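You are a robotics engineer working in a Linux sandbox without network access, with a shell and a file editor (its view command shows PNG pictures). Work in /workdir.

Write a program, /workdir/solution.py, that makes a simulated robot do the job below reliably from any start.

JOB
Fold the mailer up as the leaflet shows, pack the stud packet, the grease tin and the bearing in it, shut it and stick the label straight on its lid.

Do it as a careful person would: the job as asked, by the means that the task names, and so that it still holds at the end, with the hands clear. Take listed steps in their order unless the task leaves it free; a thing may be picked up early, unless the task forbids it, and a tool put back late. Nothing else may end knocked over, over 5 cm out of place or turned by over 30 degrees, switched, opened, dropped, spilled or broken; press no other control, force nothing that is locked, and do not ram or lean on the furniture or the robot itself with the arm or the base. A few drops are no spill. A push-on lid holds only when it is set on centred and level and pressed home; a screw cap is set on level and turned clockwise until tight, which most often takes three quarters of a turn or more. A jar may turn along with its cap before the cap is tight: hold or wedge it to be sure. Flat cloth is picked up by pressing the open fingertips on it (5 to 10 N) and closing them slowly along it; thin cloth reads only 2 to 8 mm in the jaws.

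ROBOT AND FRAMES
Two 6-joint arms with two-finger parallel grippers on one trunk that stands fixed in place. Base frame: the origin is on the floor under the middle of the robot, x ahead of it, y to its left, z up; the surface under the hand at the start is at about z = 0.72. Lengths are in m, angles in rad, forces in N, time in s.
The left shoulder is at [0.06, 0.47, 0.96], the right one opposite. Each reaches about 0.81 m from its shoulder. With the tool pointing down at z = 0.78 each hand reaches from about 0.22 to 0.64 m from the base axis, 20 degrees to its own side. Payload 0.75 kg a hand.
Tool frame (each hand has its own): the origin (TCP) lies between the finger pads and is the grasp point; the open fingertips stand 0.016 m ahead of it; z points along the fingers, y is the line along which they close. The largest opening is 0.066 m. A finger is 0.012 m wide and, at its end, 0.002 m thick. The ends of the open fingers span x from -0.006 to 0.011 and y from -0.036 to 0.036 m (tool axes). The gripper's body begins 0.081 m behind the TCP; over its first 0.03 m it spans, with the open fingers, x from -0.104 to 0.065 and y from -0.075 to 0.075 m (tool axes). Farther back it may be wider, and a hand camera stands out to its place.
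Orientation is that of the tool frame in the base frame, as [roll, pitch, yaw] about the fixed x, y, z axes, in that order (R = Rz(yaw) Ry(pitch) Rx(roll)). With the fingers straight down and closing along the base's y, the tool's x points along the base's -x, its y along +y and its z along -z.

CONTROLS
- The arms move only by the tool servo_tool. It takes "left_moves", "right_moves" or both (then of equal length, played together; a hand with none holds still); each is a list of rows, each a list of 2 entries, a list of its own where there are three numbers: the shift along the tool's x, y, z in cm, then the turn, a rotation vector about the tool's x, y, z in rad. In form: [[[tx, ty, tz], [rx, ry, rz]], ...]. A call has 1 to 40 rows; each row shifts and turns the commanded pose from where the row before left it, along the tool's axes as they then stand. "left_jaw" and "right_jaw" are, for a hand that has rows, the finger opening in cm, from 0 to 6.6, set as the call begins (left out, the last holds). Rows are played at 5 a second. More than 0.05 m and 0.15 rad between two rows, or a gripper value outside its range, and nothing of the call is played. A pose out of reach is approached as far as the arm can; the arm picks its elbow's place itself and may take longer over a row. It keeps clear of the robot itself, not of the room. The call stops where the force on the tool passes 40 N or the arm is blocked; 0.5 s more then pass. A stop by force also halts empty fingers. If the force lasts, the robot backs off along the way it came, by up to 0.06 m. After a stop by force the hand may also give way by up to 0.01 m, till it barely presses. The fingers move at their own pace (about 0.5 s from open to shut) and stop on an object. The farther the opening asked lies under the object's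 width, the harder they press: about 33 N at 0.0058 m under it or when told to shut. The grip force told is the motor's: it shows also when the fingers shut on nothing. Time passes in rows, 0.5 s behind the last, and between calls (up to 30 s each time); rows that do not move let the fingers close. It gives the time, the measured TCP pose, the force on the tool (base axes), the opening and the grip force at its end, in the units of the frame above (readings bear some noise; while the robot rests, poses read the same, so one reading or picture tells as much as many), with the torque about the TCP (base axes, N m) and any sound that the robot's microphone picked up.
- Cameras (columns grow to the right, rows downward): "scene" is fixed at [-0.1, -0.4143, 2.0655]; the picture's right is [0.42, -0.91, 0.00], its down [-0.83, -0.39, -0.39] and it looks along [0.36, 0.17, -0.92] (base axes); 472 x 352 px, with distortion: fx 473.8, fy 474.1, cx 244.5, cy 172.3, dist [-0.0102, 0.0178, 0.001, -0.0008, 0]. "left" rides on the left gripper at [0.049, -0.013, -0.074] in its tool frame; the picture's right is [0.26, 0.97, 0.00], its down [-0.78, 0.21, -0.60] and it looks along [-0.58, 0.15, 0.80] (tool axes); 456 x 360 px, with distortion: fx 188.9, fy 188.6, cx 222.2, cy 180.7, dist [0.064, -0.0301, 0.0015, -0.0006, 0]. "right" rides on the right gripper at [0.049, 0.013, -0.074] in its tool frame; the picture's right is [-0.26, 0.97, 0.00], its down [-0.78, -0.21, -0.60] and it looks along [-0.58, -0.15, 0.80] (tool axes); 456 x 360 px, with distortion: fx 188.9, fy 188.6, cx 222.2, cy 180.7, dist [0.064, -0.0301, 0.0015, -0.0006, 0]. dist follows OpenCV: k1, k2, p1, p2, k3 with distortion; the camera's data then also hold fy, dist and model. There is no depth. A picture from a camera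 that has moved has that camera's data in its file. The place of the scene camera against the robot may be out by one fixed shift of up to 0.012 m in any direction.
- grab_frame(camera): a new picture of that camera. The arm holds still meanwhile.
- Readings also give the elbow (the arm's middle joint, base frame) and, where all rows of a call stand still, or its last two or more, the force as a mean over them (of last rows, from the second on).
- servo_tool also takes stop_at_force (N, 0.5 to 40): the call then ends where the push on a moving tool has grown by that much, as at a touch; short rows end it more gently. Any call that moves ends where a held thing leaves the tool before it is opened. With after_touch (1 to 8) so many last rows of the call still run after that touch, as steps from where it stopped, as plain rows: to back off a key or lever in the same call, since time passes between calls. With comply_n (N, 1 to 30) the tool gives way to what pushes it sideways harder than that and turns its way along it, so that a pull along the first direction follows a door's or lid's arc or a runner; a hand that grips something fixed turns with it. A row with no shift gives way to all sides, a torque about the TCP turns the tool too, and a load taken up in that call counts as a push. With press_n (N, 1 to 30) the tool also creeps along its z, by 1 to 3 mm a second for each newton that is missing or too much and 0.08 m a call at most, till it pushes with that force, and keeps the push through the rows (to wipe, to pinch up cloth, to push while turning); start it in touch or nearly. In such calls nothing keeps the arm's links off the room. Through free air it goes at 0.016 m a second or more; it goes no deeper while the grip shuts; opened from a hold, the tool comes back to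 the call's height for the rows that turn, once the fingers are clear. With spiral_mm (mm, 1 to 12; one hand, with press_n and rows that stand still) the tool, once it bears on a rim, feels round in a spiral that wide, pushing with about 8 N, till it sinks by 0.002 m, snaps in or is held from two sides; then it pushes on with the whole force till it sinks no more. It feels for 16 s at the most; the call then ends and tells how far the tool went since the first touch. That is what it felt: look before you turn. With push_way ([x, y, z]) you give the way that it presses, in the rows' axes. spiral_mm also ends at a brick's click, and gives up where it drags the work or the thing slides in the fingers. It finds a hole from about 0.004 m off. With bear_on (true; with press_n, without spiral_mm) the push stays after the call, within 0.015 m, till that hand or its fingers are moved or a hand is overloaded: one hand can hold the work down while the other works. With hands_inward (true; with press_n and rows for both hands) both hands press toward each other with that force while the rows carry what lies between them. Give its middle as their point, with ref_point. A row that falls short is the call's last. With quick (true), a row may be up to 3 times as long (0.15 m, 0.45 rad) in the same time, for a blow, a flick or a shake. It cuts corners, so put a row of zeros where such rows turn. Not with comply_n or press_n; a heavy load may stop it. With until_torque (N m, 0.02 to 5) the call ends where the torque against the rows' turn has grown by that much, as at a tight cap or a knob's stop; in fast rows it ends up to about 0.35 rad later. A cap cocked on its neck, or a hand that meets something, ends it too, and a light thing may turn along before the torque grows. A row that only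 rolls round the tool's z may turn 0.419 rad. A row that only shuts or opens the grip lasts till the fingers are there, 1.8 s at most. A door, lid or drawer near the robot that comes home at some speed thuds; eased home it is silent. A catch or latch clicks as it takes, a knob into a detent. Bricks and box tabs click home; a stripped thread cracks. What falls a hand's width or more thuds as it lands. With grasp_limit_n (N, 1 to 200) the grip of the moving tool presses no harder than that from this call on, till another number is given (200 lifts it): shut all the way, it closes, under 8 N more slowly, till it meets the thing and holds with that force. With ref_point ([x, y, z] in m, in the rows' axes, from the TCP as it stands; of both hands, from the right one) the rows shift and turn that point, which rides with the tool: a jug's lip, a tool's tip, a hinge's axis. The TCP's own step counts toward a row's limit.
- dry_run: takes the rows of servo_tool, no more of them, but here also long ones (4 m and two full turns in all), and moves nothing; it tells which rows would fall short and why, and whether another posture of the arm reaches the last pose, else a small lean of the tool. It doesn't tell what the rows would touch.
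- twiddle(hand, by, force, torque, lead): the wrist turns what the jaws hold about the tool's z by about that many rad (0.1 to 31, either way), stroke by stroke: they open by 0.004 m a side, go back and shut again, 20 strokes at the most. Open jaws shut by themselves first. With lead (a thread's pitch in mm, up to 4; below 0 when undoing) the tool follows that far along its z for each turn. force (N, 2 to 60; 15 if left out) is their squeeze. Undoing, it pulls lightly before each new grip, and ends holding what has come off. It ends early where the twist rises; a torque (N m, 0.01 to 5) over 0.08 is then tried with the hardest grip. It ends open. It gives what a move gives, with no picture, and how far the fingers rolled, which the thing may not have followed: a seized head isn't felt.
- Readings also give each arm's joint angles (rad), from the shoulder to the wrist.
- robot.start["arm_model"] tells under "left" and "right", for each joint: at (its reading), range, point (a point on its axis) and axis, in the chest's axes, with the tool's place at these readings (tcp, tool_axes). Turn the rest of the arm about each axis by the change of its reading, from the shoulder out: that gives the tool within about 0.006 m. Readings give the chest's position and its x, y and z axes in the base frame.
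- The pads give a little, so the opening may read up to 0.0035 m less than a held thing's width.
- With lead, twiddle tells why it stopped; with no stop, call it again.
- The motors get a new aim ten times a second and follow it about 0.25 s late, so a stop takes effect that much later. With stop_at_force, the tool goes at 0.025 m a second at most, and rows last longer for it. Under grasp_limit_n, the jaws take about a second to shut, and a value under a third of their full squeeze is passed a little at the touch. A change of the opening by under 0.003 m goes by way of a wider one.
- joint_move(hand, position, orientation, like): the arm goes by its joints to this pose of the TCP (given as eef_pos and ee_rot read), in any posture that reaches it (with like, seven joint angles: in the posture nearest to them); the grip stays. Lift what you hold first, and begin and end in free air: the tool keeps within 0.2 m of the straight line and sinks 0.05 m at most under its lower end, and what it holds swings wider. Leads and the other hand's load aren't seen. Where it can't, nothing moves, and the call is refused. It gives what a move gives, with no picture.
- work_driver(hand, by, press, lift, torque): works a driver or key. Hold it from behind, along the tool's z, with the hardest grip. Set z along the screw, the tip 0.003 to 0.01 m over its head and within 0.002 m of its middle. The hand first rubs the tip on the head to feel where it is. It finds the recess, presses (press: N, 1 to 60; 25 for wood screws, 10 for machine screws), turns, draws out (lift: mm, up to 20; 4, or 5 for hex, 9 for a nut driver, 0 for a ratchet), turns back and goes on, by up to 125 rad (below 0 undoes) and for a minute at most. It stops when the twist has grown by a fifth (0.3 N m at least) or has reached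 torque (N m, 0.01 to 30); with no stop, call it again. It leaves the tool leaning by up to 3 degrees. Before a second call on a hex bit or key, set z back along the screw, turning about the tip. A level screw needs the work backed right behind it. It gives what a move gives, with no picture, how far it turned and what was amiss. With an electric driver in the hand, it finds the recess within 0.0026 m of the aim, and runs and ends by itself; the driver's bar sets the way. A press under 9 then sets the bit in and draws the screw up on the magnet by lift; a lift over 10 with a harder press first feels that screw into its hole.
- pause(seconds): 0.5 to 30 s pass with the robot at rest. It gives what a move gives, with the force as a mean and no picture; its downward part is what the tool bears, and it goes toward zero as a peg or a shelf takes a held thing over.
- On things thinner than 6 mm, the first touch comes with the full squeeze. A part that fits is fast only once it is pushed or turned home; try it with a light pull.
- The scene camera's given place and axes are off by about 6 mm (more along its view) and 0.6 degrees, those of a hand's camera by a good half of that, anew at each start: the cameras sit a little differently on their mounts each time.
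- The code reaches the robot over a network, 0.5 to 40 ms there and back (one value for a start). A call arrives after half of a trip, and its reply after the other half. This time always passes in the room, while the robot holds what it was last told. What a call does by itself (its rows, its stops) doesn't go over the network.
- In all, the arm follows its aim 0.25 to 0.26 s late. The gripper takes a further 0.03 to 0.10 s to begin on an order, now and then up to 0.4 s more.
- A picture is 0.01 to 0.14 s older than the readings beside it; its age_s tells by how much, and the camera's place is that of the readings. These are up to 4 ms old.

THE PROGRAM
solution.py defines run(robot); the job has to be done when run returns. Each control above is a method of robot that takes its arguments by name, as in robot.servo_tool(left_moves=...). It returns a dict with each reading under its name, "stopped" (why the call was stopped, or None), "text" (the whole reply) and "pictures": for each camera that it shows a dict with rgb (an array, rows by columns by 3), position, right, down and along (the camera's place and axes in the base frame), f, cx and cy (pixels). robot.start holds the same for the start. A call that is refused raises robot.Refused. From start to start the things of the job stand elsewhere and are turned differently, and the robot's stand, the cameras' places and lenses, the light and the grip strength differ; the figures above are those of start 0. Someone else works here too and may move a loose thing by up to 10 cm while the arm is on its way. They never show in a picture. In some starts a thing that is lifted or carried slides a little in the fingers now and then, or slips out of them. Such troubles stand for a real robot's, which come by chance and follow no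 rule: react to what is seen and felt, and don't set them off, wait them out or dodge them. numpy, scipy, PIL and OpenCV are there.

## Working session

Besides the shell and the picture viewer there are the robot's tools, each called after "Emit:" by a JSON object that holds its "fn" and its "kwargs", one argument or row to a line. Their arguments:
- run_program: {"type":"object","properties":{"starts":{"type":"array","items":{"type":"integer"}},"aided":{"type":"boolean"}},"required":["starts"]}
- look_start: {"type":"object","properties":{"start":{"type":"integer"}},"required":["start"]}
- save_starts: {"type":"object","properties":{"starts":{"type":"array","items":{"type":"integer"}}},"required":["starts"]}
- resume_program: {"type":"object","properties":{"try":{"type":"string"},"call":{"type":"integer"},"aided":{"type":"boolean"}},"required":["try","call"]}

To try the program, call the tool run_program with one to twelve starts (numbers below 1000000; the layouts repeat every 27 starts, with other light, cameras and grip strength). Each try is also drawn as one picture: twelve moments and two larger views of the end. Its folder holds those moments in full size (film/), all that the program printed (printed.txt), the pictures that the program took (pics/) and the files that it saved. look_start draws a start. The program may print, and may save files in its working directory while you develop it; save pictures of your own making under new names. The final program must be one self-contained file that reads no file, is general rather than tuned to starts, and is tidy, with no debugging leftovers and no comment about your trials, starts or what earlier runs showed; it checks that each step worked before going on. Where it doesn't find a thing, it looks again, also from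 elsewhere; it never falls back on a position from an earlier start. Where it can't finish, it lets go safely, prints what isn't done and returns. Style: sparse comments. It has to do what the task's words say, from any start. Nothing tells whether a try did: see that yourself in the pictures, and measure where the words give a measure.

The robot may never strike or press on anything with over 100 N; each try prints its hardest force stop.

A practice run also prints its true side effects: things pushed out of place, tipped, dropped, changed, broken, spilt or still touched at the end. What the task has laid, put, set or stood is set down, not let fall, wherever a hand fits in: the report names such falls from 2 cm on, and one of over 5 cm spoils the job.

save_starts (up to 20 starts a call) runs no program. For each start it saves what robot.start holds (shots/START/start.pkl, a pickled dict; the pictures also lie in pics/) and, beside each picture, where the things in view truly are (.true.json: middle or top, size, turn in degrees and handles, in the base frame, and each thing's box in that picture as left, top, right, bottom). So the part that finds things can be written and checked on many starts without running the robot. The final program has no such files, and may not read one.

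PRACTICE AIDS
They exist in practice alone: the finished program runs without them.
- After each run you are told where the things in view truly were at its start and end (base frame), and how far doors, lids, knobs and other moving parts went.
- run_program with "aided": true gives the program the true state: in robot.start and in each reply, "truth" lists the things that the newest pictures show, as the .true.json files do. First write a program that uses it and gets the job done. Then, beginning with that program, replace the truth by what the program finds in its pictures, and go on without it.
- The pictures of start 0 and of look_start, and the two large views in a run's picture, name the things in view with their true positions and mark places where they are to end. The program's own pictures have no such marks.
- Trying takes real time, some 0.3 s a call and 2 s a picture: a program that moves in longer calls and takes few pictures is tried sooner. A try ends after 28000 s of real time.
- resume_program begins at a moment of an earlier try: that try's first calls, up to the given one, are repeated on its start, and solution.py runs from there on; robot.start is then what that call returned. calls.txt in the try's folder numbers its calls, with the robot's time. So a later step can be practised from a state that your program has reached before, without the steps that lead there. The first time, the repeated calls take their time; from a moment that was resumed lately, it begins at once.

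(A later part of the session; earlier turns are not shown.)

```bash
cd /workdir && cat src/d_fold.py
```

```text
from c_bench import *

NEAR_STATION, LID_STATION = np.array([(338.0, 62, -90), (388, 55, -90)])
SIDE_WALL = (84, -15, 28, 0, 13, 270)


def on_finger(pose, opening, way):
    """The pose that puts one open finger, the one further against way, where the given pose has its tips."""
    across = pose_frame(pose)[:3, 1]
    return shifted(pose, *(across * np.sign(across @ way) * opening / 2))


def unwound(path):
    path = np.array(path)
    path[:, 5] = np.unwrap(path[:, 5], period=360)
    return list(path)


def on_side(angle, push=2, inward=0):
    """Fingertips (u, z, push_u, push_z) that carry the far edge of a side which stands at this angle."""
    cos, sin = heading(angle)
    return 88.2 + 124 * cos, 124 * sin - 9.5, -push * sin - inward * cos, push * cos - inward * sin


class Folder(Bench):
    def at_station(self, within):
        return np.all(np.abs(self.mailer.place - self.station) < within)

    def hold(self, arm, pose, press, jaw=0):
        self.go(arm, [raised(pose, 70), raised(pose, 9)], jaw=jaw)
        self.go(arm, [pose, pushing(pose, 0, 0, -press / 2), pushing(pose, 0, 0, -press)], 4)

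    def slide(self):
        """Slide the flat blank toward its station under two fingertips, turning it by 40 degrees at most."""
        start = self.mailer.place
        start[2] = -90 + wrap(start[2] + 90)
        angle = np.clip(-90 - start[2], -40, 40)
        end = self.station if abs(angle) < 40 else np.r_[(400, -10) - 33 * heading(start[2] + angle + 90), start[2] + angle]
        paths = {}
        for arm in self.arms:
            spot = np.r_[(0, 20) - 85 * arm.side * heading(90 - start[2] - angle / 2), 3]
            tips = [carry(flat(*place), spot) for place in np.linspace(start, end, 4)]
            lean_x = np.interp(tips[0][0], (240, 400), (-10, 10))
            lean_y = arm.side * np.interp(arm.side * tips[0][1], (100, 250), (22, 50))
            paths[arm] = [full((*tip, lean_x, lean_y, 0)) for tip in tips]
        self.move({arm: [raised(path[0], 90), raised(path[0], 9)] for arm, path in paths.items()}, jaws=dict.fromkeys(self.arms, 0))
        self.move({arm: [path[0], pushing(path[0], 0, 0, -8)] for arm, path in paths.items()}, 4)
        self.move({arm: [pushing(p, *(3 * unit(path[-1] - path[0])[:2]), -8) for p in path] for arm, path in paths.items()}, 10)
        self.move({arm: [path[-1], raised(path[-1], 60)] for arm, path in paths.items()}, 15)
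        self.mailer.place = end.copy()

    def tow(self):
        """Draw the mailer to its station by its front wall."""
        cos, sin = heading(self.mailer.folds["front"])
        grasp = (26, -51.5 - 44 * cos, 1.5 + 44 * sin, -8, 0, 180)
        way = [shifted(grasp, 120, -20, 80, -10, 15), shifted(grasp, 0, -12, 45, 0, 18), shifted(grasp, 0, 0, 20, 0, 8), grasp]
        self.go(self.left, way, 15, 30)
        self.grip(self.left, 0)
        self.mailer.place = self.station.copy()
        self.go(self.left, raised(grasp, 1), 12)
        self.grip(self.left, 30)
        self.go(self.left, way[::-1])

    def bring_to(self, station):
        self.station = station
        step = self.tow if self.mailer.folds["front"] > 50 else self.slide
        self.achieve("the mailer can't be put in place", step, lambda: self.look() and self.at_station((8, 12, 3.5)), 9)

    def attempt(self, what, step, done, tries=4):
        """Achieve a step for which the mailer has to lie at its station."""
        def in_place():
            if not self.at_station((16, 24, 7)):
                self.bring_to(self.station)
            step()

        self.achieve(what, in_place, done, tries)

    def pinch_up(self, arm, edge, outward, spin, tilt, length, squeeze, press):
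        """Bend a flat flap up: one finger stands behind its hinge, the other catches its edge, and the hand rolls."""
        out, gap = np.r_[heading(outward), 0], 0.43 * (66 - length)
        pivot = np.r_[edge, 3] + out * (gap - 66)
        level = raised(swung(np.r_[pivot + 33 * out, 0, 0, spin], pivot, out, tilt), 5 * abs(heading(tilt)[1]))

        def rolled(roll, rise, force=0):
            rise += max(0, -3 - 66 * heading(roll)[1])
            return pushing(raised(swung(level, pivot + out * gap / 2, np.cross(out, Z), roll), rise), 0, 0, -force)

        def heights():
            pose = relative(self.mailer.place, arm.pose())
            return np.array([on_finger(pose, 66, way * out * (arm.side, 1, 1))[2] for way in (-1, 1)])

        self.go(arm, [rolled(0, 60), rolled(0, 7)], jaw=66)
        self.settle(arm, 1.2)
        self.go(arm, [rolled(2, 0), rolled(2, 0, 10)], 3)
        inner = heights()[0]
        self.go(arm, rolled(-7, 0, 10), 3)
        step = heights()[1] - inner
        roll = np.degrees((step + 0.3) / 66)
        for _ in range(3):
            self.go(arm, rolled(roll, 0, press), 3)
            slack = np.diff(heights())[0] - step
            if slack > 0:
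                break
            roll += np.degrees((0.4 - slack) / 66)
        self.grip(arm, 50, squeeze)
        if arm.opening > max(length - 1, 54):
            self.go(arm, [rolled(roll, -1, press) for roll in np.linspace(0, 35, 8)], 3)
            roll = 35
        self.go(arm, rolled(roll, 0, 3), jaw=66, grasp_limit_n=200)
        self.go(arm, [rolled(roll, 30), rolled(0, 60)], 15)

    def start_flap(self, arm, flap, *pinch):
        def step():
            self.pinch_up(arm, *pinch)
            self.mailer.folds[flap] = 10

        self.attempt("a flap doesn't lift off the table", step, lambda: self.look(flap) and self.mailer.folds[flap] > 7, 8)

    def push_front(self):
        holder = (30, 42, 4, -40, 0, 90)

        def finger(angle, radius, push, inward=0, drop=0):
            cos, sin = heading(angle)
            return (20, -51.5 - radius * cos, 1.5 + radius * sin - drop, -15, np.interp(angle, (0, 60), (3, 20)), 180,
                    0, inward * cos + push * sin, push * cos - inward * sin)

        self.hold(self.right, holder, 22)
        self.go(self.left, [(20, -118, z, -15, 3, 180) for z in (70, 10)], jaw=0)
        self.go(self.left, (20, -117, 3, -15, 3, 180), 4)
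        for path in ([finger(14, 62, 0, 10, 12), finger(30, 62, 7, 10, 12), finger(45, 62, 7, 6, 12), finger(60, 62, 7, 3, 12)],
                     [finger(angle, 45, 8.4) for angle in range(75, 136, 15)]):
            self.work({self.left: path, self.right: [pushing(holder, 0, -0.7 * p[7], -22) for p in path]}, 8)
        self.wait(10)
        away = [finger(125, 45, 7), finger(110, 45, 5), finger(90, 45, 2), finger(60, 45, 0), (20, -80, 110, -15, 20, 180)]
        self.work({self.left: away, self.right: pushing(holder, 0, 0, -15)}, 15)
        self.go(self.right, [raised(holder, 10), raised(holder, 80)])
        self.mailer.folds["front"] = 83

    def carry_back(self):
        """Fold the back wall by carrying the lid over by its wing."""
        left, right = self.arms
        near, far = (65, 8, 4, -45, 0, 90), (185, 0, 4, -20, 0, 0)
        flat_grasp = np.array([110, 176, 1.5, -90, 0, -90])
        arc = unwound([swung(swung(flat_grasp, (77, 0, 1.5), -V, 40 - angle * 7 / 17), (0, 51.5, 1.5), U, angle) for angle in range(0, 146, 5)])
        under = [on_finger((u, 176, z, -50, 0, -90), 24, Z) for u, z in ((134, 10), (134, 3.5), (120, 3.5))]
        self.hold(right, near, 15)
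        self.go(left, [(134, 150, 100, -50, 0, 90), (134, 150, 100, -50, 0, -90), under[0]], jaw=24)
        self.go(left, under[1:] + arc[:1], 5)
        self.grip(left, 0, 12)
        if left.opening < 1:
            raise Failed("the wing isn't in the fingers")
        self.go(left, arc[1:20])
        self.go(left, arc[18:7:-1])
        self.go(right, [shifted(near, 5, 0, 11), shifted(near, 85, 0, 56)], 15)
        self.hold(right, far, 22, 66)
        self.go(left, arc[9:25])
        self.go(left, arc[25:])
        self.wait(10)
        self.go(left, arc[28:14:-1])
        self.grip(left, 40)
        self.mailer.folds.update({"back": 75, "lid": 1, ("wing", -1): 2})
        self.go(left, [shifted(arc[15], 28, 0, 8), shifted(arc[15], 50, 0, 55), (210, 30, 170, -40, 0, 180)])
        self.go(right, [raised(far, 5), raised(far, 60)])

    def raise_wall(self, wall, angle, fold, flap, *pinch):
        folds = self.mailer.folds

        def step():
            if max(folds[flap], folds[wall]) < 7:
                self.start_flap(self.left, flap, *pinch)
            fold()

        self.attempt(f"the {wall} wall isn't up", step, lambda: self.look(wall) and folds[wall] > angle)

    def raise_walls(self):
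        station = self.station
        self.raise_wall("front", 72, self.push_front, "front", (30, -111.5), -90, 180, -10, 59, 11, 20)
        self.bring_to(NEAR_STATION)
        self.raise_wall("back", 62, self.carry_back, ("wing", -1), (128, 168), 0, 90, 20, 51, 8, 15)
        self.bring_to(station)

    def sweep_ear(self, arm, wall):
        end = 1 if wall == "back" else -1
        cos, sin = heading(self.mailer.folds[wall])
        root, inward = np.array([85, end * (51.5 + 22 * cos), 1.5 + 22 * sin]), np.array([0, -end * sin, cos])

        def finger(angle, radius=36, behind=6, force=0):
            along, ahead = (np.array([U, inward]).T @ heading(a) for a in (angle, angle + 90))
            yaw = -end * np.interp(angle, (60, 160), (0, 18))
            return np.r_[root + along * radius - ahead * behind, -58 * heading(yaw), 90 + yaw, ahead * force]

        self.go(arm, [raised(finger(0, 70, 18), 10), finger(0, behind=16)], 20, 0)
        self.go(arm, [finger(0)] + [finger(angle, force=3) for angle in np.linspace(15, 90, 6)], 8)
        self.go(arm, [finger(angle, force=3) for angle in np.linspace(105, 160, 5)], 8)
        self.wait(2)
        self.go(arm, [finger(140, force=2), finger(115, force=1), finger(90, behind=10), finger(70, behind=20), raised(finger(70, behind=60), 10)], 15)
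        self.mailer.folds[wall + " ear", arm.side] = 88
        self.mailer.folds[wall] -= 6

    def fold_ears(self, arm):
        holder = self.other(arm)
        ears = {wall: (wall + " ear", arm.side) for wall in ("front", "back")}
        floor = (45, -15, 4, -10, 5, 270)
        above = [shifted(floor, 115, 0, 106), raised(floor, 106)]

        def unfolded():
            return [wall for wall, ear in ears.items() if self.mailer.folds[ear] < 65]

        def step():
            self.work({holder: above, arm: [(190, -20, 100, -50, 0, 120), (190, -40, 70, -50, 0, 90)]})
            self.hold(holder, floor, 20)
            for wall in unfolded():
                self.sweep_ear(arm, wall)
            self.work({holder: [raised(floor, 6)] + above[::-1], arm: (190, 0, 90, -50, 0, 90)})

        self.attempt("an ear isn't folded in", step, lambda: self.look(*ears.values()) and not unfolded())

    def hold_ears(self, arm):
        """Press on a side's ears and close on them, which also pulls the walls upright. Tells the way off."""
        lean = (-55, 0, 180)
        self.go(arm, [(160, 0, 105, *lean), (70, 3, 75, *lean)], jaw=66)
        self.go(arm, [(70, 3, 60, *lean), (70, 3, 60, *lean, 0, 0, -14)], 5)
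        for jaw, z in ((52, 56), (38, 52), (26, 48)):
            self.go(arm, (70, 0, z, *lean, 0, 0, -18), jaw=jaw)
        self.mailer.folds.update(front=87, back=86)
        return [(70, 0, 54, *lean), (80, -10, 85, *lean), (170, -20, 100, -40, 0, 180)]

    def hold_side(self, arm):
        """Grip a finished side wall. Tells the way off."""
        way = [SIDE_WALL, (85, -25, 110, 0, 13, 270), (170, -25, 140, 0, 5, 270)]
        self.go(arm, way[::-1], 20, 30)
        self.grip(arm, 0)
        self.go(arm, pushing(SIDE_WALL, -2, 0, -20))
        return way

    def scoop_side(self, arm):
        """Get the fingers under a side's lifted edge and swing the whole side up."""
        def fingers(u, z, push_u=0, push_z=0):
            return u, -5, z, -25, 0, 180, push_u, 0, push_z

        self.go(arm, [fingers(226, 70), fingers(224, 10)], jaw=50)
        self.settle(arm, 1.5)
        self.go(arm, [fingers(221, 3), fingers(*on_side(6, 0, 4))], 3)
        self.go(arm, [fingers(*on_side(angle, 2, inward)) for angle, inward in ((12, 4), (20, 4), (35, 4), (50, 3), (65, 1), (78, 0))], 8)
        self.go(arm, [fingers(*on_side(60, 1)), fingers(*on_side(40, 0)), fingers(225, 60)], 15)
        self.mailer.folds["outer", arm.side] = 35

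    def roll_side(self, arm):
        """Roll a raised side over the ears with one finger and pinch it until its tab clicks home."""
        def finger(u, z, push_u=0, push_z=0, lean=8):
            return on_finger((u, -15, z, -lean, np.interp(u, (120, 200), (13, 0)), 270, push_u, 0, push_z), 66, U)

        def rocked(lean, force=0):
            return pushing(shifted(SIDE_WALL, np.clip(lean / 5, -2, 1), 0, 0, lean), 0, 0, -force)

        self.go(arm, [finger(225, 130), finger(215, 50)], jaw=66)
        if self.mailer.folds["top", arm.side] < 25:
            self.go(arm, [finger(*on_side(angle)) for angle in (30, 50, 65, 80)] + [finger(84, 112, -3), finger(66, 108, -3, -1)], 8)
        else:
            self.go(arm, [finger(145, 35), finger(104, 52, -4), finger(94, 68, -4)], 8)
        self.mailer.folds.update({("outer", arm.side): 90, ("top", arm.side): 87, ("inner", arm.side): 93})
        self.go(arm, [finger(84, 80, -3, -1), finger(77, 76, -9, -8), finger(72, 68, -5, -14, 4)], 5)
        for stage in ((70, 58, 3, -12), (70, 45, 8, -5), (72, 28, 7, -2)):
            self.go(arm, finger(*stage, 0), 5)
        self.go(arm, shifted(SIDE_WALL, 4), 8, 32)
        clicks = self.clicks
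        for _ in range(4):
            self.go(arm, shifted(SIDE_WALL, -2), 8, 0)
            self.go(arm, rocked(-10))
            self.go(arm, rocked(5, 5))
            if self.clicks > clicks:
                self.go(arm, rocked(11, 8))
                break
            self.go(arm, shifted(SIDE_WALL, -2), jaw=26)
        self.go(arm, SIDE_WALL, jaw=30)
        self.go(arm, [(85, -25, 110, 0, 13, 270), (170, -25, 140, 0, 5, 270)])

    def lock_side(self, arm, hold):
        outer, top, inner = [(name, arm.side) for name in ("outer", "top", "inner")]
        folds, holder = self.mailer.folds, self.other(arm)

        def step():
            if folds[inner] + 2 * folds[outer] < 7:
                self.start_flap(arm, inner, (215, -22), 0, 270, 0, 59, 9, 15)
            way_off = hold(holder)
            if folds[outer] < 20:
                self.look(arms=[arm])
                self.scoop_side(arm)
            self.look(outer, arms=[arm])
            if folds[outer] > 20:
                self.roll_side(arm)
            self.go(holder, way_off[0], jaw=30)
            self.go(holder, way_off[1:])

        def locked():
            self.look(outer)
            if folds[outer] < 78 and folds[top] > 25:
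                folds.update({outer: 50, top: 45, inner: 40})
                self.look(outer, top, inner, views=[FROM_FRONT])
            return folds[outer] > 78

        self.attempt(f"the {arm.name} side wall hasn't locked", step, locked)

    def crease_tuck(self):
        left, right = self.arms
        wall, grasp = (30, -53, 38, -35, 0, 180), full((40, 63.3, 198.4, -85, 0, 0))
        arc = unwound([swung(grasp, (0, 61.3, 162.4), U, a) for a in np.linspace(0, 125, 13)])
        self.go(left, [shifted(wall, 130, 0, 70), shifted(wall, 35, 0, 40), wall], 15, 30)
        self.grip(left, 0)
        self.go(left, pushing(wall, 0, 0, -12))
        self.go(right, [(190, 30, 180, -62, 0, 130), shifted(grasp, 140), shifted(grasp, 100)], jaw=40)
        self.go(right, grasp, 15)
        self.grip(right, 0)
        self.go(right, arc[1:])
        self.go(right, arc[11:6:-1])
        self.grip(right, 24)
        self.go(right, [shifted(arc[7], 130), (175, 40, 160, -62, 0, 180)], 15)
        self.go(left, wall, jaw=24)
        self.go(left, [shifted(wall, 35, 0, 40), shifted(wall, 130, 0, 70)])
        self.mailer.folds["tuck"] = 64

    def sweep_wing(self, arm):
        """Sweep a wing round with the front finger and pinch it against the lid."""
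        def jaws(u, v, push_u=0, push_v=0):
            return np.r_[u, v + 33, 110, -62, 0, 180, push_u, push_v, 0]

        holder, floor = self.other(arm), (25, -8, 4, 0, 16, 270)
        way = [(170, -42, 110, 0, 25, 270), (25, -42, 90, 0, 25, 270), (25, -14, 45, 0, 20, 270), raised(floor, 9)]
        self.work({holder: way, arm: [raised(jaws(175, 60), 20), jaws(160, 92), jaws(108, 92)]}, 20, {holder: 0, arm: 66})
        self.go(holder, [floor, pushing(floor, 0, 0, -11), pushing(floor, 0, 0, -22)], 4)
        self.go(arm, [jaws(108, 62), jaws(107, 42, -1, -4), jaws(103, 27, -3, -4), jaws(94, 20, -5, -3), jaws(79, 20, -6), jaws(60, 28, -5, 2),
                      jaws(46, 33, -3, 2)], 8)
        self.go(arm, jaws(42, 23), jaw=0)
        self.wait(1)
        self.go(arm, jaws(50, 3), 8, 66)
        self.go(arm, raised(jaws(180, 3), 10), 15)
        self.go(holder, way[::-1], 20)
        self.mailer.folds["wing", arm.side] = 92

    def fold_flaps(self):
        def folded(flap, angle):
            return self.look(flap, views=(FROM_LOW, FROM_FRONT)) and self.mailer.folds[flap] > angle

        self.bring_to(LID_STATION)
        self.attempt("the tuck flap isn't creased", self.crease_tuck, lambda: folded("tuck", 35))
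        for arm in self.arms[::-1]:
            self.attempt("a wing isn't folded in", lambda: self.sweep_wing(arm), lambda: folded(("wing", arm.side), 82))

    def lower_lid(self):
        """Bring the lid down with one finger while the other steers the tuck in behind the front wall."""
        left = self.left

        def spanning(back, front, lean, force):
            across = unit(back - front)
            up = np.cross(U, across)
            cos, sin = heading(lean)
            along = -(cos * up + sin * U)
            return pushing(frame_pose(frame((back + front) / 2 + 5 * sin * up, np.c_[np.cross(-across, along), -across, along]), 180), *force)

        def contacts(angle, tuck, reach=45.5, hinge_v=53):
            lid = frame((8, hinge_v, 62.4), turn(U * np.radians(angle)))
            cos, sin = heading(tuck)
            return *carry(lid, [(0, 1.5, reach), (0, 1.5 * cos - 33 * sin, 100.3 + 33 * cos + 1.5 * sin)]), lid[:3, :3]

        def roof(angle, tuck, down=0, forward=0, *where):
            back, front, axes = contacts(angle, tuck, *where)
            return spanning(back, front, np.interp(angle, (0, 40), (62, 50)), axes @ (0, -forward, -down))

        def palm(angle, force):
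            back = contacts(angle, 0)[0]
            return spanning(back, back - 66 * np.r_[0, heading(-10)], 50, (0, 0, -force))

        over = shifted(roof(-5, 62, 0, 0, 59), 0, 19.5, 16.4)
        self.go(left, [shifted(over, 150), over], jaw=66)
        self.go(left, [roof(-4, 62, 0, 0, 59, 56), roof(-2, 75, 5, 0, 52), roof(0, 90, 7)], 4)
        self.go(left, roof(5, 115, 9, 1.5), 4, 53)
        for angles in ((15, 25), (35, 45), (55,), (62,), (68,)):
            self.go(left, [roof(a, 115, np.interp(a, (10, 60), (10, 3)), np.interp(a, (10, 60), (2, 5))) for a in angles], 6)
        self.go(left, palm(70, 10), 3, 66)
        for angle, force in ((80, 12), (90, 15), (90, 25)):
            self.go(left, palm(angle, force), 3)
        self.go(left, [palm(90, 0), raised(palm(90, 0), 20)], 3)
        self.go(left, shifted(palm(90, 0), 130, 0, 80))
        self.mailer.folds.update({"lid": 91, "tuck": 88, ("wing", -1): 90, ("wing", 1): 90})

    def shut(self):
        self.attempt("the lid doesn't stay shut", self.lower_lid, lambda: self.look("lid", views=[FROM_LOW]) and self.mailer.folds["lid"] > 85)
```

```bash
cd /workdir && cat src/b_sight.py
```

```text
from a_core import *


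def unit(vectors):
    return vectors / (np.linalg.norm(vectors, axis=-1, keepdims=True) + 1e-9)


def grid(xs, ys, z=0):
    x, y = np.meshgrid(xs, ys, indexing="ij")
    return np.dstack([x, y, np.full(x.shape, z)]).astype(float)


class Shot:
    """A picture, scaled so that the table reads (1, 1, 1), with the joint readings it was taken at."""

    def __init__(self, picture, arm=None):
        self.rgb = picture["rgb"].astype(np.float32)
        self.focal = np.array([picture["f"], picture.get("fy", picture["f"])])
        self.centre = np.array([picture["cx"], picture["cy"]])
        self.dist = np.array(picture.get("dist", np.zeros(5)), float)
        self.arm = arm
        self.given = camera_frame(picture)
        if arm:
            self.q = arm.solve(self.given @ inverse(arm.mount), arm.q, 0 * SPREAD)[0]
        table = self.rgb[self.cover([grid(np.linspace(200, 630, 9), np.linspace(-550, 450, 19))]) > 0]
        table = table[table[:, 0] > 1.04 * table[:, 2]]
        self.rgb /= np.median(table[table[:, 0] > 0.65 * np.percentile(table[:, 0], 95)], 0) if len(table) > 500 else (160, 150, 125)
        card, other = card_or_other(self.rgb)[1:]
        self.card = card.astype(np.float32) - other

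    def camera(self, errors=None):
        if not self.arm:
            return self.given
        errors = self.arm.errors if errors is None else errors
        return self.arm.tool(self.q, errors) @ nudge(errors[13:]) @ self.arm.mount

    def project(self, points, camera=None):
        x, y, z = np.moveaxis(carry(inverse(self.camera() if camera is None else camera), points), -1, 0)
        x, y = x / np.maximum(z, 1), y / np.maximum(z, 1)
        k1, k2, p1, p2, k3 = self.dist
        r = np.minimum(x * x + y * y, 2.7)
        k = 1 + r * (k1 + r * (k2 + r * k3)) + 2 * np.clip(p1 * y + p2 * x, -0.1, 0.1)
        return np.stack([x * k + p2 * r, y * k + p1 * r], -1) * self.focal + self.centre

    def cover(self, bodies, camera=None):
        """The pixels that these convex bodies cover."""
        camera = self.camera() if camera is None else camera
        mask = np.zeros(self.rgb.shape[:2], np.float32)
        for body in bodies:
            pixels = self.project(body.reshape(-1, 3), camera)
            cv2.fillConvexPoly(mask, cv2.convexHull(np.int32(8 * pixels)), 1, shift=3)
        return mask

    def edges(self, pixels, normals, width, classify):
        """Search along each normal for the edge that classify(colours) = (level, inside, outside) describes."""
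        steps = np.arange(-width - 5, width + 5.1, 0.5)
        level, inside, outside = classify(sample(self.rgb, pixels[:, None] + normals[:, None] * steps[:, None]))
        slope = gaussian_filter1d(level, 1.5, axis=1, order=1)
        fits = (np.roll(inside, 5, 1) | np.roll(inside, 10, 1)) & np.roll(outside, -5, 1) & (np.abs(steps) <= width)
        rows, best = np.arange(len(pixels)), np.argmax(slope * fits, 1).clip(1)
        before, peak, after = (slope[rows, best + k] for k in (-1, 0, 1))
        found = fits[rows, best] & (peak > 0.015) & (peak >= before) & (peak >= after)
        offset = steps[best] + found * (before - after) / 4 / np.minimum(before - 2 * peak + after, -1e-9)
        return found, pixels + normals * offset[:, None]


def sample(image, pixels):
    rows = np.float32(pixels.reshape(len(pixels), -1, 2).clip(-9, 9999))
    return cv2.remap(image, rows, None, cv2.INTER_LINEAR).reshape(pixels.shape[:-1] + image.shape[2:])


def card_or_other(colours):
    red, blue = colours[..., 0], colours[..., 2]
    return red, blue > 1.9 * red + 0.05, (blue < 1.5 * red) & (red > 0.5)


def outline_points(corners, step):
    """Points along an outline and the way that it runs at each."""
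    points, ways = [], []
    for a, b in zip(corners, np.roll(corners, -1, 0)):
        length = np.linalg.norm(b - a)
        count = int(length / step)
        points += [a + (b - a) * (k + 0.5) / count for k in range(count)]
        ways += [(b - a) / length] * count
    return np.array(points), np.array(ways)


class Panel:
    """A convex piece of the blank; its first two corners lie on its hinge."""

    def __init__(self, parent, corners, flip=(1, 1)):
        self.parent = parent
        self.corners = np.c_[np.array(corners) * flip, np.full(len(corners), 1.5)]
        self.axis = unit(self.corners[1] - self.corners[0]) * np.prod(flip)
        self.body = np.r_[self.corners - 1.5 * Z, self.corners + 1.5 * Z]
        self.points, self.ways = outline_points(self.corners, 5)


def blank():
    def strip(near, far, half, far_half):
        return [(near, half), (near, -half), (far, -far_half), (far, far_half)]

    ear = [(85, 110), (85, 55), (131, 55), (131, 94), (107.4, 107.5)]
    wing = [(77, 204), (77, 114), (90, 116.8), (102.8, 125), (116.5, 139.2), (128, 156), (128, 185.6)]
    tuck = [(71.6, 212.7), (71.5, 247.4), (65.7, 259), (53.3, 265)]
    panels = {
        "base": Panel(None, strip(-88.2, 88.2, 51.5, 51.5)),
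        "front": Panel("base", [(-85, 51.5), (85, 51.5), (85, 111.5), (-85, 111.5)], (1, -1)),
        "back": Panel("base", [(-85, 51.5), (85, 51.5), (85, 112.4), (-85, 112.4)]),
        "lid": Panel("back", [(-77, 112.4), (77, 112.4), (77, 212.7), (-77, 212.7)]),
        "tuck": Panel("lid", [(-71.6, 212.7)] + tuck + [(-u, v) for u, v in tuck[:0:-1]]),
    }
    for side in (1, -1):
        panels["front ear", side] = Panel("front", ear, (side, -1))
        panels["back ear", side] = Panel("back", ear, (side, 1))
        panels["wing", side] = Panel("lid", wing, (side, 1))
        panels["outer", side] = Panel("base", strip(88.2, 149.3, 52.3, 52.3), (side, 1))
        panels["top", side] = Panel(("outer", side), strip(149.3, 156.1, 48.4, 48.1), (side, 1))
        panels["inner", side] = Panel(("top", side), strip(156.1, 215, 48.1, 45), (side, 1))
    return panels


PANELS = blank()


class Mailer:
    """Where the mailer lies and how far each hinge is folded."""

    def __init__(self, place):
        self.place = np.array(place, float)
        self.folds = dict.fromkeys(PANELS, 0.0)

    def frames(self, place=None, folds=()):
        folds = {**self.folds, **dict(folds)}
        frames = {None: flat(*(self.place if place is None else place))}
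        for name, panel in PANELS.items():
            frames[name] = frames[panel.parent] @ swing(panel.corners[0], panel.axis, folds[name])
        return np.array([frames[name] for name in PANELS])

    def bodies(self, folds=()):
        return [carry(a, panel.body) for a, panel in zip(self.frames(folds=folds), PANELS.values())]

    def hunt(self, shots, span, angle, step=8):
        """Try places all round and take the one at which the most card is seen."""
        inner = [carry(a, panel.points[::5] * 0.85 + panel.corners.mean(0) * 0.15) for a, panel in zip(self.frames((0, 0, 0)), PANELS.values())]
        shifts = grid(*[np.arange(-span, span + 1, step)] * 2).reshape(-1, 1, 3)
        best = -np.inf
        x, y, middle = self.place
        for yaw in middle + np.arange(-angle, angle + 1, step / 2):
            points = carry(flat(x, y, yaw), np.vstack(inner)) + shifts
            scores = sum(sample(shot.card, shot.project(points)).sum(1) for shot in shots) - np.abs(shifts).sum((1, 2)) / 100
            if scores.max() > best:
                best, self.place = scores.max(), shifts[scores.argmax(), 0] + (x, y, yaw)

    def gauge(self, shots, name):
        """Take the angle of a hinge that suits the card in the pictures best."""
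        def score(angle):
            bodies = self.bodies({name: angle})
            return sum((shot.card * shot.cover(bodies)).sum() for shot in shots) - abs(angle - self.folds[name])
        self.folds[name] = max(np.arange(-5.0, 126, 5), key=score)

    def outline(self, shot, camera, width):
        """The silhouette as (panel, point, pixel at which it is seen, normal), and how much of it was missed."""
        mask, parts = shot.cover(self.bodies(), camera), []
        for index, (a, panel) in enumerate(zip(self.frames(), PANELS.values())):
            eye = inverse(a) @ camera
            pixels = shot.project(panel.points, eye)
            normals = unit(shot.project(panel.points + panel.ways, eye) - pixels)[:, ::-1] * (1, -1)
            normals *= np.sign(((pixels - shot.project(panel.points * 0.9 + panel.corners.mean(0) * 0.1, eye)) * normals).sum(1))[:, None]
            points = panel.points + 1.5 * Z * np.sign(((shot.project(panel.points + Z, eye) - pixels) * normals).sum(1))[:, None]
            parts.append((np.full(len(points), index), points, shot.project(points, eye), normals))
        panels, points, pixels, normals = map(np.concatenate, zip(*parts))
        free = (sample(mask, pixels + 2.5 * normals) + sample(mask, pixels + 5 * normals)) == 0
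        found, seen = shot.edges(pixels, normals, width, card_or_other)
        missed = free & ~found & (sample(shot.card, pixels + 5 * normals) * sample(shot.card, pixels - 5 * normals) > 0.5)
        return [part[free & found] for part in (panels, points, seen, normals)], missed.sum()

    def fit(self, shots, spreads):
        """Refine the place and the hinges named. Tells the share of the silhouette that agrees."""
        names = list(spreads)
        guess = state = np.r_[self.place, [self.folds[name] for name in names]]
        spread = np.r_[20, 20, 10, list(spreads.values())]
        cameras = [shot.camera() for shot in shots]

        def misfit(state):
            frames = self.frames(state[:3], zip(names, state[3:]))
            return np.concatenate([offsets(shot, camera, frames, seen) for shot, camera, (seen, _) in zip(shots, cameras, outlines)])

        for width in (14, 9, 5, 3):
            outlines = [self.outline(shot, camera, width) for shot, camera in zip(shots, cameras)]
            state = least_squares(lambda s: np.r_[softened(misfit(s), width / 4), 3 * (s - guess) / spread], state, max_nfev=8).x
            self.place = state[:3]
            self.folds.update(zip(names, state[3:]))
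        misses = np.abs(misfit(state))
        return np.sum(misses < 2) / (len(misses) + sum(missed for _, missed in outlines) + 10)

    def sighting(self, shot, widths):
        """Where the camera stood against the mailer and a weight for it, or None where the outline doesn't fit."""
        first, frames, change = shot.camera(), self.frames(), np.zeros(6)
        spread = np.repeat([30, 0.1], 3)
        for width in widths:
            seen, missed = self.outline(shot, first @ nudge(change), width)
            fit = least_squares(lambda c: np.r_[softened(offsets(shot, first @ nudge(c), frames, seen), max(0.4, width / 6)), c / spread], change, x_scale=spread, max_nfev=15)
            change = fit.x
        camera = first @ nudge(change)
        good = np.sum(np.abs(offsets(shot, camera, frames, seen)) < 1)
        if good < max(60, 0.75 * (len(seen[0]) + missed)):
            return None
        doubt = np.linalg.inv(fit.jac.T @ fit.jac) + np.diag(np.repeat([0.3, 0.001], 3) ** 2)
        return inverse(flat(*self.place)) @ camera, np.linalg.cholesky(np.linalg.inv(doubt)).T


def offsets(shot, camera, frames, outline):
    panels, points, seen, normals = outline
    world = np.einsum("nij,nj->ni", frames[panels, :3, :3], points) + frames[panels, :3, 3]
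    return ((shot.project(world, camera) - seen) * normals).sum(1)


def softened(misses, scale):
    return np.sign(misses) * scale * np.sqrt(np.log1p((misses / scale) ** 2))


def green(colours):
    over_red, under_blue = np.moveaxis(np.diff(colours), -1, 0)
    return (over_red > np.minimum(0.03 + colours[..., 0] / 4, 0.12)) & (over_red > under_blue)


def orange(colours):
    return colours[..., 0] > 1.6 * colours[..., 2] + 0.08


def white(colours):
    red, blue = colours[..., 0], colours[..., 2]
    return cv2.morphologyEx(np.uint8((blue > 1.08 * red) & (blue < 1.5 * red) & (blue > 0.62)), cv2.MORPH_CLOSE, np.ones((5, 5)))


def slate(colours):
    red, blue = colours[..., 0], colours[..., 2]
    return (blue > 1.2 * red) & (blue < 2.2 * red) & (red < 0.62 * cv2.dilate(red, np.ones((45, 45))))


def grooves(colours):
    return cv2.morphologyEx(np.log(colours.sum(-1) + 0.2), cv2.MORPH_BLACKHAT, np.ones((5, 5))) > 0.13


def patch(u, v, half_u, half_v):
    return (np.abs(u) < half_u) & (np.abs(v) < half_v)


def ring(u, v, inner, outer):
    return (np.hypot(u, v) >= inner) & (np.hypot(u, v) < outer)


# How each thing looks from above: a feature, where it shows and where it doesn't.
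LOOKS = {
    "grease tin": lambda u, v: [(green, ring(u, v, 0, 22.5), ring(u, v, 23, 29))],
    "bearing": lambda u, v: [(grooves, ring(u, v, 11, 14), ring(u, v, 15.5, 19))],
    "stud packet": lambda u, v: [(orange, patch(u, v - 13.5, 35, 4.5), patch(u, v - 13.5, 42, 11)), (white, patch(u, v + 4, 32, 10), patch(u, v - 30, 32, 8))],
    "label": lambda u, v: [(white, patch(u, v, 25, 37.5), patch(u, v + 34, 34, 12)), (slate, patch(u, v - 35, 50, 43), patch(u, v - 12, 25, 25))],
    "peeled label": lambda u, v: [(white, patch(u, v, 25, 37.5), patch(u, v, 36, 52))],
}
YAWS = {"stud packet": range(0, 360, 4), "label": range(-270, 90, 6), "peeled label": range(-30, 31, 3)}


def spot(shot, name, xs, ys, plane):
    """How well the thing shows within these bounds on a plane, from 0 to 1, and its (x, y, yaw)."""
    step, rim = 1.5, 64
    points = grid(*[np.arange(low - rim * step, high + rim * step, step) for low, high in (xs, ys)])
    colours = sample(shot.rgb, shot.project(carry(plane, points)))
    around = grid(*[step * np.arange(-rim, rim + 1)] * 2)
    features = {feature: np.float32(feature(colours)) for feature, *_ in LOOKS[name](0, 0)}
    best = -1, None
    for yaw in YAWS.get(name, [0]):
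        scores = 1
        for feature, shows, hides in LOOKS[name](around[..., :2] @ heading(yaw), around[..., :2] @ heading(yaw + 90)):
            shows, hides = (shows & ~hides, hides) if shows.sum() > hides.sum() and not (hides & ~shows).any() else (shows, hides & ~shows)
            match = cv2.filter2D(features[feature], -1, np.float32(shows / shows.sum() - hides / hides.sum()))
            scores = scores * match[rim:-rim, rim:-rim].clip(0) ** (1 / len(features))
        if scores.max() > best[0]:
            best = scores.max(), np.r_[points[rim:-rim, rim:-rim].reshape(-1, 3)[scores.argmax(), :2], yaw]
    return best


def fit_label(shot, place, plane):
    """The label's place and height over a plane by its outline, and the share of that outline which was seen."""
    camera = inverse(plane) @ shot.camera()
    points, ways = outline_points(np.array([(-25, -37.5, 0), (25, -37.5, 0), (25, 37.5, 0), (-25, 37.5, 0)]), 2.5)

    def pixels(state, points):
        return shot.project(carry(flat(*state[:3]), points) + state[3] * Z, camera)

    def classify(colours):
        blue = colours[..., 2]
        return -blue - colours[..., 0] / 2, (blue > 0.6) & (blue > 1.05 * colours[..., 0]), blue > 0.25

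    state = guess = np.r_[place, 0]
    for width in (10, 6, 3, 2):
        at = pixels(state, points)
        normals = unit(pixels(state, points + ways) - at)[:, ::-1] * (-1, 1)
        found, seen = shot.edges(at, normals, width, classify)
        fit = least_squares(lambda s: np.r_[((pixels(s, points) - seen) * normals)[found].sum(1), (s - guess) / 20], state, loss="cauchy", f_scale=width / 6)
        state = fit.x
    return state[:3], state[3], np.sum(np.abs(fit.fun[:-4]) < 0.7) / len(points)


def stand_edge(shots):
    """The x at which the front edge of the robot's own stand is seen."""
    def classify(colours):
        red, blue = colours[..., 0], colours[..., 2]
        return -np.log(red + blue + 0.1), (blue > 1.1 * red) & (blue < 1.7 * red), blue < 0.5

    points, xs = grid([STAND_X], np.arange(-330, 331, 10), STAND_Z)[0], [STAND_X]
    for shot in shots:
        if 40 < shot.camera()[0, 3] - STAND_X < 2.2 * (shot.camera()[2, 3] - STAND_Z):
            at = shot.project(points)
            normals = unit(shot.project(points + V) - at)[:, ::-1] * (-1, 1)
            found, seen = shot.edges(at, normals, 16, classify)
            xs += list(STAND_X + ((seen - at) * normals).sum(1)[found] / ((shot.project(points + U) - at) * normals).sum(1)[found])
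    return np.median(xs)
```

```bash
cd /workdir && cat src/e_pack.py src/f_label.py src/g_job.py
```

```text
from d_fold import *

WIDTHS = {"grease tin": 45, "bearing": 42, "stud packet": 36}
THING_VIEWS = [(270, 70, 205), (430, 70, 205), (430, 250, 205), (270, 250, 205), (480, 380, 190), (350, 160, 190), (250, 350, 190),
               (430, -100, 205), (270, -100, 205), (235, 160, 190), (235, 10, 190), (480, 160, 170), (350, 300, 170)]
PARKING = [(582, 250), (582, 315), (582, 380)]
RELAYS = {"left": [(x, y) for x in (470, 400) for y in (270, 200)], "right": [(x, y) for x in (330, 400) for y in (10, 80)]}
# Where each thing is set down in the mailer, in the left hand's axes, and the v at which it passes the rim.
BERTHS = {"grease tin": (-22, -2, -20), "bearing": (-10, -23, -20), "stud packet": (29, -2, -11)}
UPRIGHT = (0, 8, 270)


def bounds(x, y):
    """Points on the wall and on the part of the table that is someone else's; both lie beyond a thing at x, y."""
    wall, line = max(WALL_X, x + 28), max(350, y + 50 if x < 520 else 0)
    blocks = ([wall], range(-300, 481, 15), 260), (range(500, 650, 15), [480], 260), (range(200, 490, 12), np.arange(line, 440, 12), 60)
    return np.vstack([grid(xs, ys, z).reshape(-1, 3) for xs, ys, top in blocks for z in range(15, top, 20)])


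def footprint(name):
    if name == "stud packet":
        return grid(np.linspace(-35, 35, 11), np.linspace(-18, 18, 6), 14).reshape(-1, 3)
    return np.array([(*(radius * heading(angle)), 14) for radius in (8, 15, 22) for angle in range(0, 360, 15)])


class Packer(Folder):
    def obstacles(self, name):
        card = np.vstack([carry(a, panel.points) for a, panel in zip(self.mailer.frames(), PANELS.values())])
        others = [carry(flat(*self.things[other]), footprint(other)) for other in WIDTHS if other != name]
        return np.vstack([STAND, bounds(*self.things[name][:2]), card[card[:, 2] > 10], *others])

    def stances(self, arm, point, leans, obstacles, z=5, opening=66):
        """Poses of the hand round a point on the table, each with the cost of its being cramped and its lean."""
        away = bearing(point - arm.points[1, :2])
        for spin in away + np.arange(-140, 141, 10):
            for lean in leans:
                pose = full((*point, z, *(lean * heading(spin)), spin))
                if arm.overreach(pose) < 0:
                    room = min(clearance(backed(pose, by), obstacles, opening) for by in (0, 40))
                    if room > -3:
                        yield 4 * max(12 - room, 0), lean, pose

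    def feasible(self, arm, path, obstacles, opening=66):
        try:
            return all(q[4] > 0.19 and clearance(pose, obstacles, opening) > -3 for pose, q in self.plan({arm: poses(path)}, 30)[arm][2:])
        except Failed:
            return False

    def choose_grasp(self, name, leans, arms):
        x, y, yaw = self.things[name]
        obstacles, options = self.obstacles(name), []
        for arm in arms:
            for cost, lean, pose in self.stances(arm, (x, y), leans, obstacles):
                askew = abs(wrap(pose[5] - yaw, 180)) * (name == "stud packet")
                if askew < 28:
                    options.append((cost + askew + abs(lean - leans[0]) + abs(pose[5] - arm.aim[5]) / 15 + 80 * (arm is self.right), arm, lean, pose))
        for _, arm, lean, pose in sorted(options, key=lambda option: option[0]):
            if self.feasible(arm, self.route(arm, backed(pose, 90)) + [pose], obstacles):
                return arm, lean, pose
        return None

    def rake(self, name):
        """Draw a thing that can't be grasped toward the open table under the shut fingertips."""
        way = unit((400, 0.7 * self.things[name][1] - 30) - self.things[name][:2])
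        point, obstacles = self.things[name][:2] + 8 * way, self.obstacles(name)
        options = [(cost + lean, arm, pose, easing) for arm in self.arms for easing in (0.3, 0.2, 0)
                   for cost, lean, pose in self.stances(arm, point, range(0, 60, 4), obstacles, 16, 0)]
        for _, arm, pose, easing in sorted(options, key=lambda option: option[0]):
            end = shifted(pose, *(65 * way), 0, *(-easing * pose[3:5]))
            if self.feasible(arm, self.route(arm, raised(end, 60)) + [raised(pose, 15), pose, end], obstacles, 0):
                self.travel(arm, raised(end, 60), 0)
                self.move({arm: [raised(pose, 15), pose, pushing(pose, 0, 0, -8), pushing(end, *(3 * way), -8), end, raised(end, 60)]}, 6)
                self.things[name] = self.things[name] + (*(65 * way), 0)
                return
        raise Failed(f"the {name} can't be reached")

    def holding(self, arm, name):
        return -8 < arm.opening - WIDTHS[name] < 4

    def pick(self, name, leans, arms):
        """Grasp a thing where it is seen from close above. Tells the hand and its lean."""
        for _ in range(7):
            choice = self.choose_grasp(name, leans, arms)
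            if not choice:
                self.rake(name)
                continue
            arm, lean, grasp = choice
            before = self.things[name]
            self.travel(arm, backed(grasp, 90))
            if name not in self.glance(arm):
                self.find_things(name)
                continue
            grasp[:2] = self.things[name][:2]
            if np.abs(wrap(self.things[name] - before)).max() < 9 and self.feasible(arm, [backed(grasp, 40), grasp], STAND):
                self.move({arm: [backed(grasp, 40), grasp]}, 15)
                self.grip(arm, 0)
                if not self.holding(arm, name):
                    raise Failed(f"the {name} isn't in the fingers")
                return arm, lean
        raise Failed(f"the {name} isn't where it was seen")

    def bear(self, arm, name, path):
        """Carry a thing along a path. On trouble go back the same way, down to where it was taken up if it is still held."""
        path = [arm.aim] + path
        try:
            self.move({arm: path[1:]}, 17)
            if not self.holding(arm, name):
                raise Failed(f"the {name} has slipped out")
        except Failed:
            reached = np.argmin([np.linalg.norm((pose - arm.aim)[:3]) for pose in path])
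            self.move({arm: path[not self.holding(arm, name):max(reached, 2)][::-1]}, 17)
            raise

    def find_things(self, *names):
        self.survey(names, THING_VIEWS, (-300, 450))

    def glance(self, arm):
        shot, = self.shoot(arm)
        return [name for name in WIDTHS if self.notice_again(shot, name)]

    def free_spots(self, name, spots):
        return [spot for spot in spots if all(np.linalg.norm(self.things[other][:2] - spot) > 58 for other in WIDTHS if other != name)]

    def strays(self):
        """The things that lie in the way, those nearest to the parking spots first."""
        names = [name for name in WIDTHS if self.things[name][0] < 570 or self.things[name][1] < 235]
        return sorted(names, key=lambda name: np.linalg.norm(PARKING - self.things[name][:2], axis=1).min())

    def park(self, name):
        arm, lean = self.pick(name, (0, -15, -30, 12, 22, 30, 38, 45), self.arms)
        obstacles, start, options = self.obstacles(name), raised(arm.aim, 25), []
        for spot in self.free_spots(name, PARKING + RELAYS[arm.name]):
            for cost, _, pose in self.stances(arm, spot, [lean], obstacles):
                cost += abs(pose[5] - start[5]) / 15 + max(lean - abs(pose[5] + 20) / 2, 0) + 200 * (spot not in PARKING)
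                options.append((cost + (abs(wrap(pose[5] - 30, 180)) / 3 - pose[1] / 10) * (name == "stud packet"), pose))
        for _, pose in sorted(options, key=lambda option: option[0]):
            gate = np.minimum(pose[:2], (520, 270))
            path = [start, np.r_[gate, raised(pose, 25)[2:]], raised(pose, 25), raised(pose, 1)]
            away = [backed(pose, 90), (gate[0], pose[1], 125, 0, 0, pose[5])]
            if self.feasible(arm, path + away, obstacles):
                self.bear(arm, name, path)
                self.grip(arm, 66)
                self.things[name] = pose[[0, 1, 5]]
                self.move({arm: away})
                if name not in self.glance(arm):
                    self.find_things(name)
                return
        raise Failed(f"there is no room to put the {name} aside")

    def clear_table(self):
        self.find_things(*WIDTHS)
        for _ in range(12):
            if not self.strays():
                return
            try:
                self.park(self.strays()[0])
            except Failed:
                self.recover()
                self.find_things(*WIDTHS)
        raise Failed("there is no room to fold the mailer")

    def berth(self, name):
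        """Where a thing lies in the mailer, in the left hand's axes, or None if it lies outside."""
        u, v = relative(self.mailer.place, self.things[name][:2])[:2]
        return (-u, v) if abs(u) < 80 and abs(v) < 50 else None

    def put_in(self, name):
        """Set a thing down in the mailer, clear of the others and of where the wings and the tuck will come down."""
        def way_in(u, v):
            return [(170, -42, 90, 0, 28, 270), (u, -42, 90, 0, 28, 270), (u, entry - 3, 88, 0, 30, 270), (u, entry, 52, 0, 28, 270),
                    (u, min(v, entry + 4), 32, 0, 18, 270), (u, v, 10, *UPRIGHT)]

        left, (u, v, entry) = self.left, BERTHS[name]
        self.retire(self.right)
        if self.berth(name):
            self.go(left, way_in(*np.clip(self.berth(name), (-36, -24), (36, 6))), 16, WIDTHS[name] + 14)
            self.grip(left, 0)
            self.go(left, [(u, v, 14, *UPRIGHT), (u, v, 10, *UPRIGHT)], 8)
        else:
            self.pick(name, (-8, 0, -15, 8), [left])
            lifted = raised(left.aim, 25)
            clear = np.r_[max(lifted[0] - 30, 340), min(lifted[1], self.mailer.place[1] + 230), lifted[2:]]
            way = [(225, 60, 30, 0, 0, 250), (190, -30, 30, *UPRIGHT)] + way_in(u, v)
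            self.bear(left, name, [lifted, clear] + [placed(self.mailer.place, mirrored(pose)) for pose in way])
            self.wait(0.5)
        if name == "bearing":
            self.go(left, (-22, -19, 12, *UPRIGHT))
            u, v = -22, -19
        self.grip(left, WIDTHS[name] + 6)
        if name == "grease tin":
            self.go(left, [(u, v, 28, *UPRIGHT), (u, -32, 28, *UPRIGHT)], 10)
            self.go(left, [(u, -32, 10, *UPRIGHT), (u, 7, 10, 0, 14, 270), (u, -10, 12, *UPRIGHT)], 8, 24)
        self.go(left, [(u, min(v, -5), 24, *UPRIGHT)] + way_in(u, v)[-2:0:-1], 15)

    def packed(self, name):
        left = self.left
        self.go(left, [(np.clip(-relative(self.mailer.place, left.aim)[0], 0, 200), -50, 110, 0, 25, 270), (0, -50, 110, 0, 25, 270)], jaw=66)
        shot, = self.shoot(left)
        self.go(left, (170, -50, 140, 0, 20, 270))
        self.look()
        score, place = spot(shot, name, (-66, 66), (-36, 36), flat(*self.mailer.place) @ frame(19 * Z))
        if score < 0.65:
            return False
        self.things[name] = placed(self.mailer.place, (*place[:2], 0, 0, 0, place[2]))[[0, 1, 5]]
        u, v = self.berth(name)
        return {"grease tin": u < -12 and v > 18, "bearing": u < -11}.get(name, True)

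    def pack(self):
        for name in WIDTHS:
            self.attempt(f"the {name} isn't packed", lambda: self.put_in(name), lambda: self.packed(name), 6)
from e_pack import *

LABEL_VIEWS = [(270, -400, 260), (270, -500, 260), (350, -330, 230), (350, -560, 230), (230, -450, 220)]
LABEL_U, LABEL_V, LID_Z = 20, -1, 62
PINCH = np.array([16, -29, 1.0])


class Labeller(Bench):
    def find_label(self):
        self.survey(["label"], LABEL_VIEWS, (-680, -200))

    def measure_label(self):
        """The height of the label on the feeder, with its place seen from close above."""
        for _ in range(4):
            before = self.things["label"]
            self.travel(self.right, placed(before, (0, -10, 150, 0, 0, 90)))
            shot, = self.shoot(self.right)
            if not self.notice_again(shot, "label"):
                self.find_label()
                continue
            self.things["label"], height, share = fit_label(shot, self.things["label"], frame(HEIGHTS["label"] * Z))
            if share > 0.6 and np.abs(self.things["label"] - before).max() < 20:
                return HEIGHTS["label"] + height
        raise Failed("the label wasn't seen clearly")

    def label_grasp(self, height):
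        """A pinch on the label's free corner, from the side, swung over the feeder as far as the robot's stand demands."""
        square = full((*PINCH, -50, 0, 90))
        for angle in range(0, 46, 5):
            grasp = swung(square, PINCH, pose_frame(square)[:3, 1], angle)
            if min(clearance(placed(self.things["label"], shifted(grasp, u, 0, height)), STAND, 16) for u in (0, 22)) > 6:
                break
        return grasp

    def peel(self):
        right, height = self.right, self.measure_label()
        grasp, place = self.label_grasp(height), self.things["label"]
        pinch = raised(grasp, height)
        self.go(right, [shifted(pinch, 25, 0, 70), shifted(pinch, 22)], 12, 16, place=place)
        self.settle(right, 1)
        self.go(right, pinch, 4, place=place)
        self.grip(right, 0)
        self.go(right, raised(pinch, 15), 2, place=place)
        self.go(right, [shifted(pinch, 0, 8, 40), shifted(pinch, 0, 10, 80)], 3.5, place=place)
        return grasp

    def label_on(self, plane):
        """The place of the peeled label on a plane in the mailer's axes, by the left camera."""
        shot, = self.shoot(self.left)
        plane = flat(*self.mailer.place) @ plane
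        score, place = spot(shot, "peeled label", (-30, 30), (-30, 30), plane)
        return fit_label(shot, place, plane)[0] if score > 0.5 else None

    def lay_label(self):
        left, right = self.arms
        laying = shifted(swung(self.peel(), PINCH, V, 20), LABEL_U - 1, LABEL_V, LID_Z - 1)
        self.go(right, shifted(laying, 170, 0, 110), 15)
        self.work({right: [raised(laying, 60), raised(laying, 24)], left: (60, 0, 130, -6, 0, 180)}, 12)
        self.settle(right, 1)
        error = self.label_on(frame((LABEL_U, LABEL_V, LID_Z + 15), turn(-V * np.radians(24))))
        if error is None:
            raise Failed("the label isn't in the fingers")
        laying = swung(shifted(laying, 2 - error[0], -error[1]), (LABEL_U, LABEL_V, 0), Z, -error[2])
        self.go(right, raised(laying, 20), 4)
        pin = full((18 - LABEL_U, LABEL_V, LID_Z, -25, 0, 180))
        self.go(right, raised(laying, 8), 2)
        self.go(left, raised(pin, 30), jaw=0)
        self.go(left, [pin, pushing(pin, 0, 0, -5)], 4)
        self.go(right, raised(laying, 11), jaw=8)
        self.go(right, shifted(laying, 25, 0, 11), 2)
        self.go(right, [shifted(laying, 50, 0, 40), shifted(laying, 150, 0, 90)])
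        self.go(left, raised(pin, 15), 5)

    def press_label(self):
        for u in (-17, 0, 17):
            dab = full((-LABEL_U - u, LABEL_V, LID_Z, -12, 0, 180))
            for opening in (0, 32, 62):
                self.go(self.left, raised(dab, 14), jaw=opening)
                self.go(self.left, [dab] + [pushing(dab, 0, 0, -8)] * 5 + [dab, raised(dab, 14)], 5)

    def label_error(self):
        self.travel(self.left, placed(self.mailer.place, mirrored((10, 0, 140, -12, 0, 180))))
        return self.label_on(frame((LABEL_U, LABEL_V, LID_Z)))

    def label(self):
        self.achieve("the label isn't on the lid", self.lay_label, lambda: self.label_error() is not None)
        self.press_label()
        error = self.label_error()
        if error is None or np.any(np.abs(error) > (10, 10, 5)):
            raise Failed("the label isn't straight on the lid")
from f_label import *


class Job(Packer, Labeller):
    def prepare(self):
        self.begin()
        self.find_label()
        feeder = carry(flat(*self.things["label"]), (0, 45, 0))
        self.clear_table()
        self.look()
        self.bring_to(np.array([386, np.clip(feeder[1] + 420, 25, 80), -90]))
        self.calibrate(self.station, 0)

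    def fold(self):
        self.raise_walls()
        self.fold_ears(self.right)
        self.fold_ears(self.left)
        self.lock_side(self.right, self.hold_ears)
        self.lock_side(self.left, self.hold_side)
        self.fold_flaps()


def run(robot):
    job = Job(robot)
    steps = {"making room": job.prepare, "folding": job.fold, "packing": job.pack, "shutting": job.shut, "labelling": job.label}
    try:
        for name in list(steps):
            steps[name]()
            del steps[name]
    except Failed as reason:
        print(f"Not done: {', '.join(steps)} ({reason}).")
        job.recover()
    with suppress(Failed):
        job.both(raised(WATCH, 50), jaw=66, place=job.station)
```

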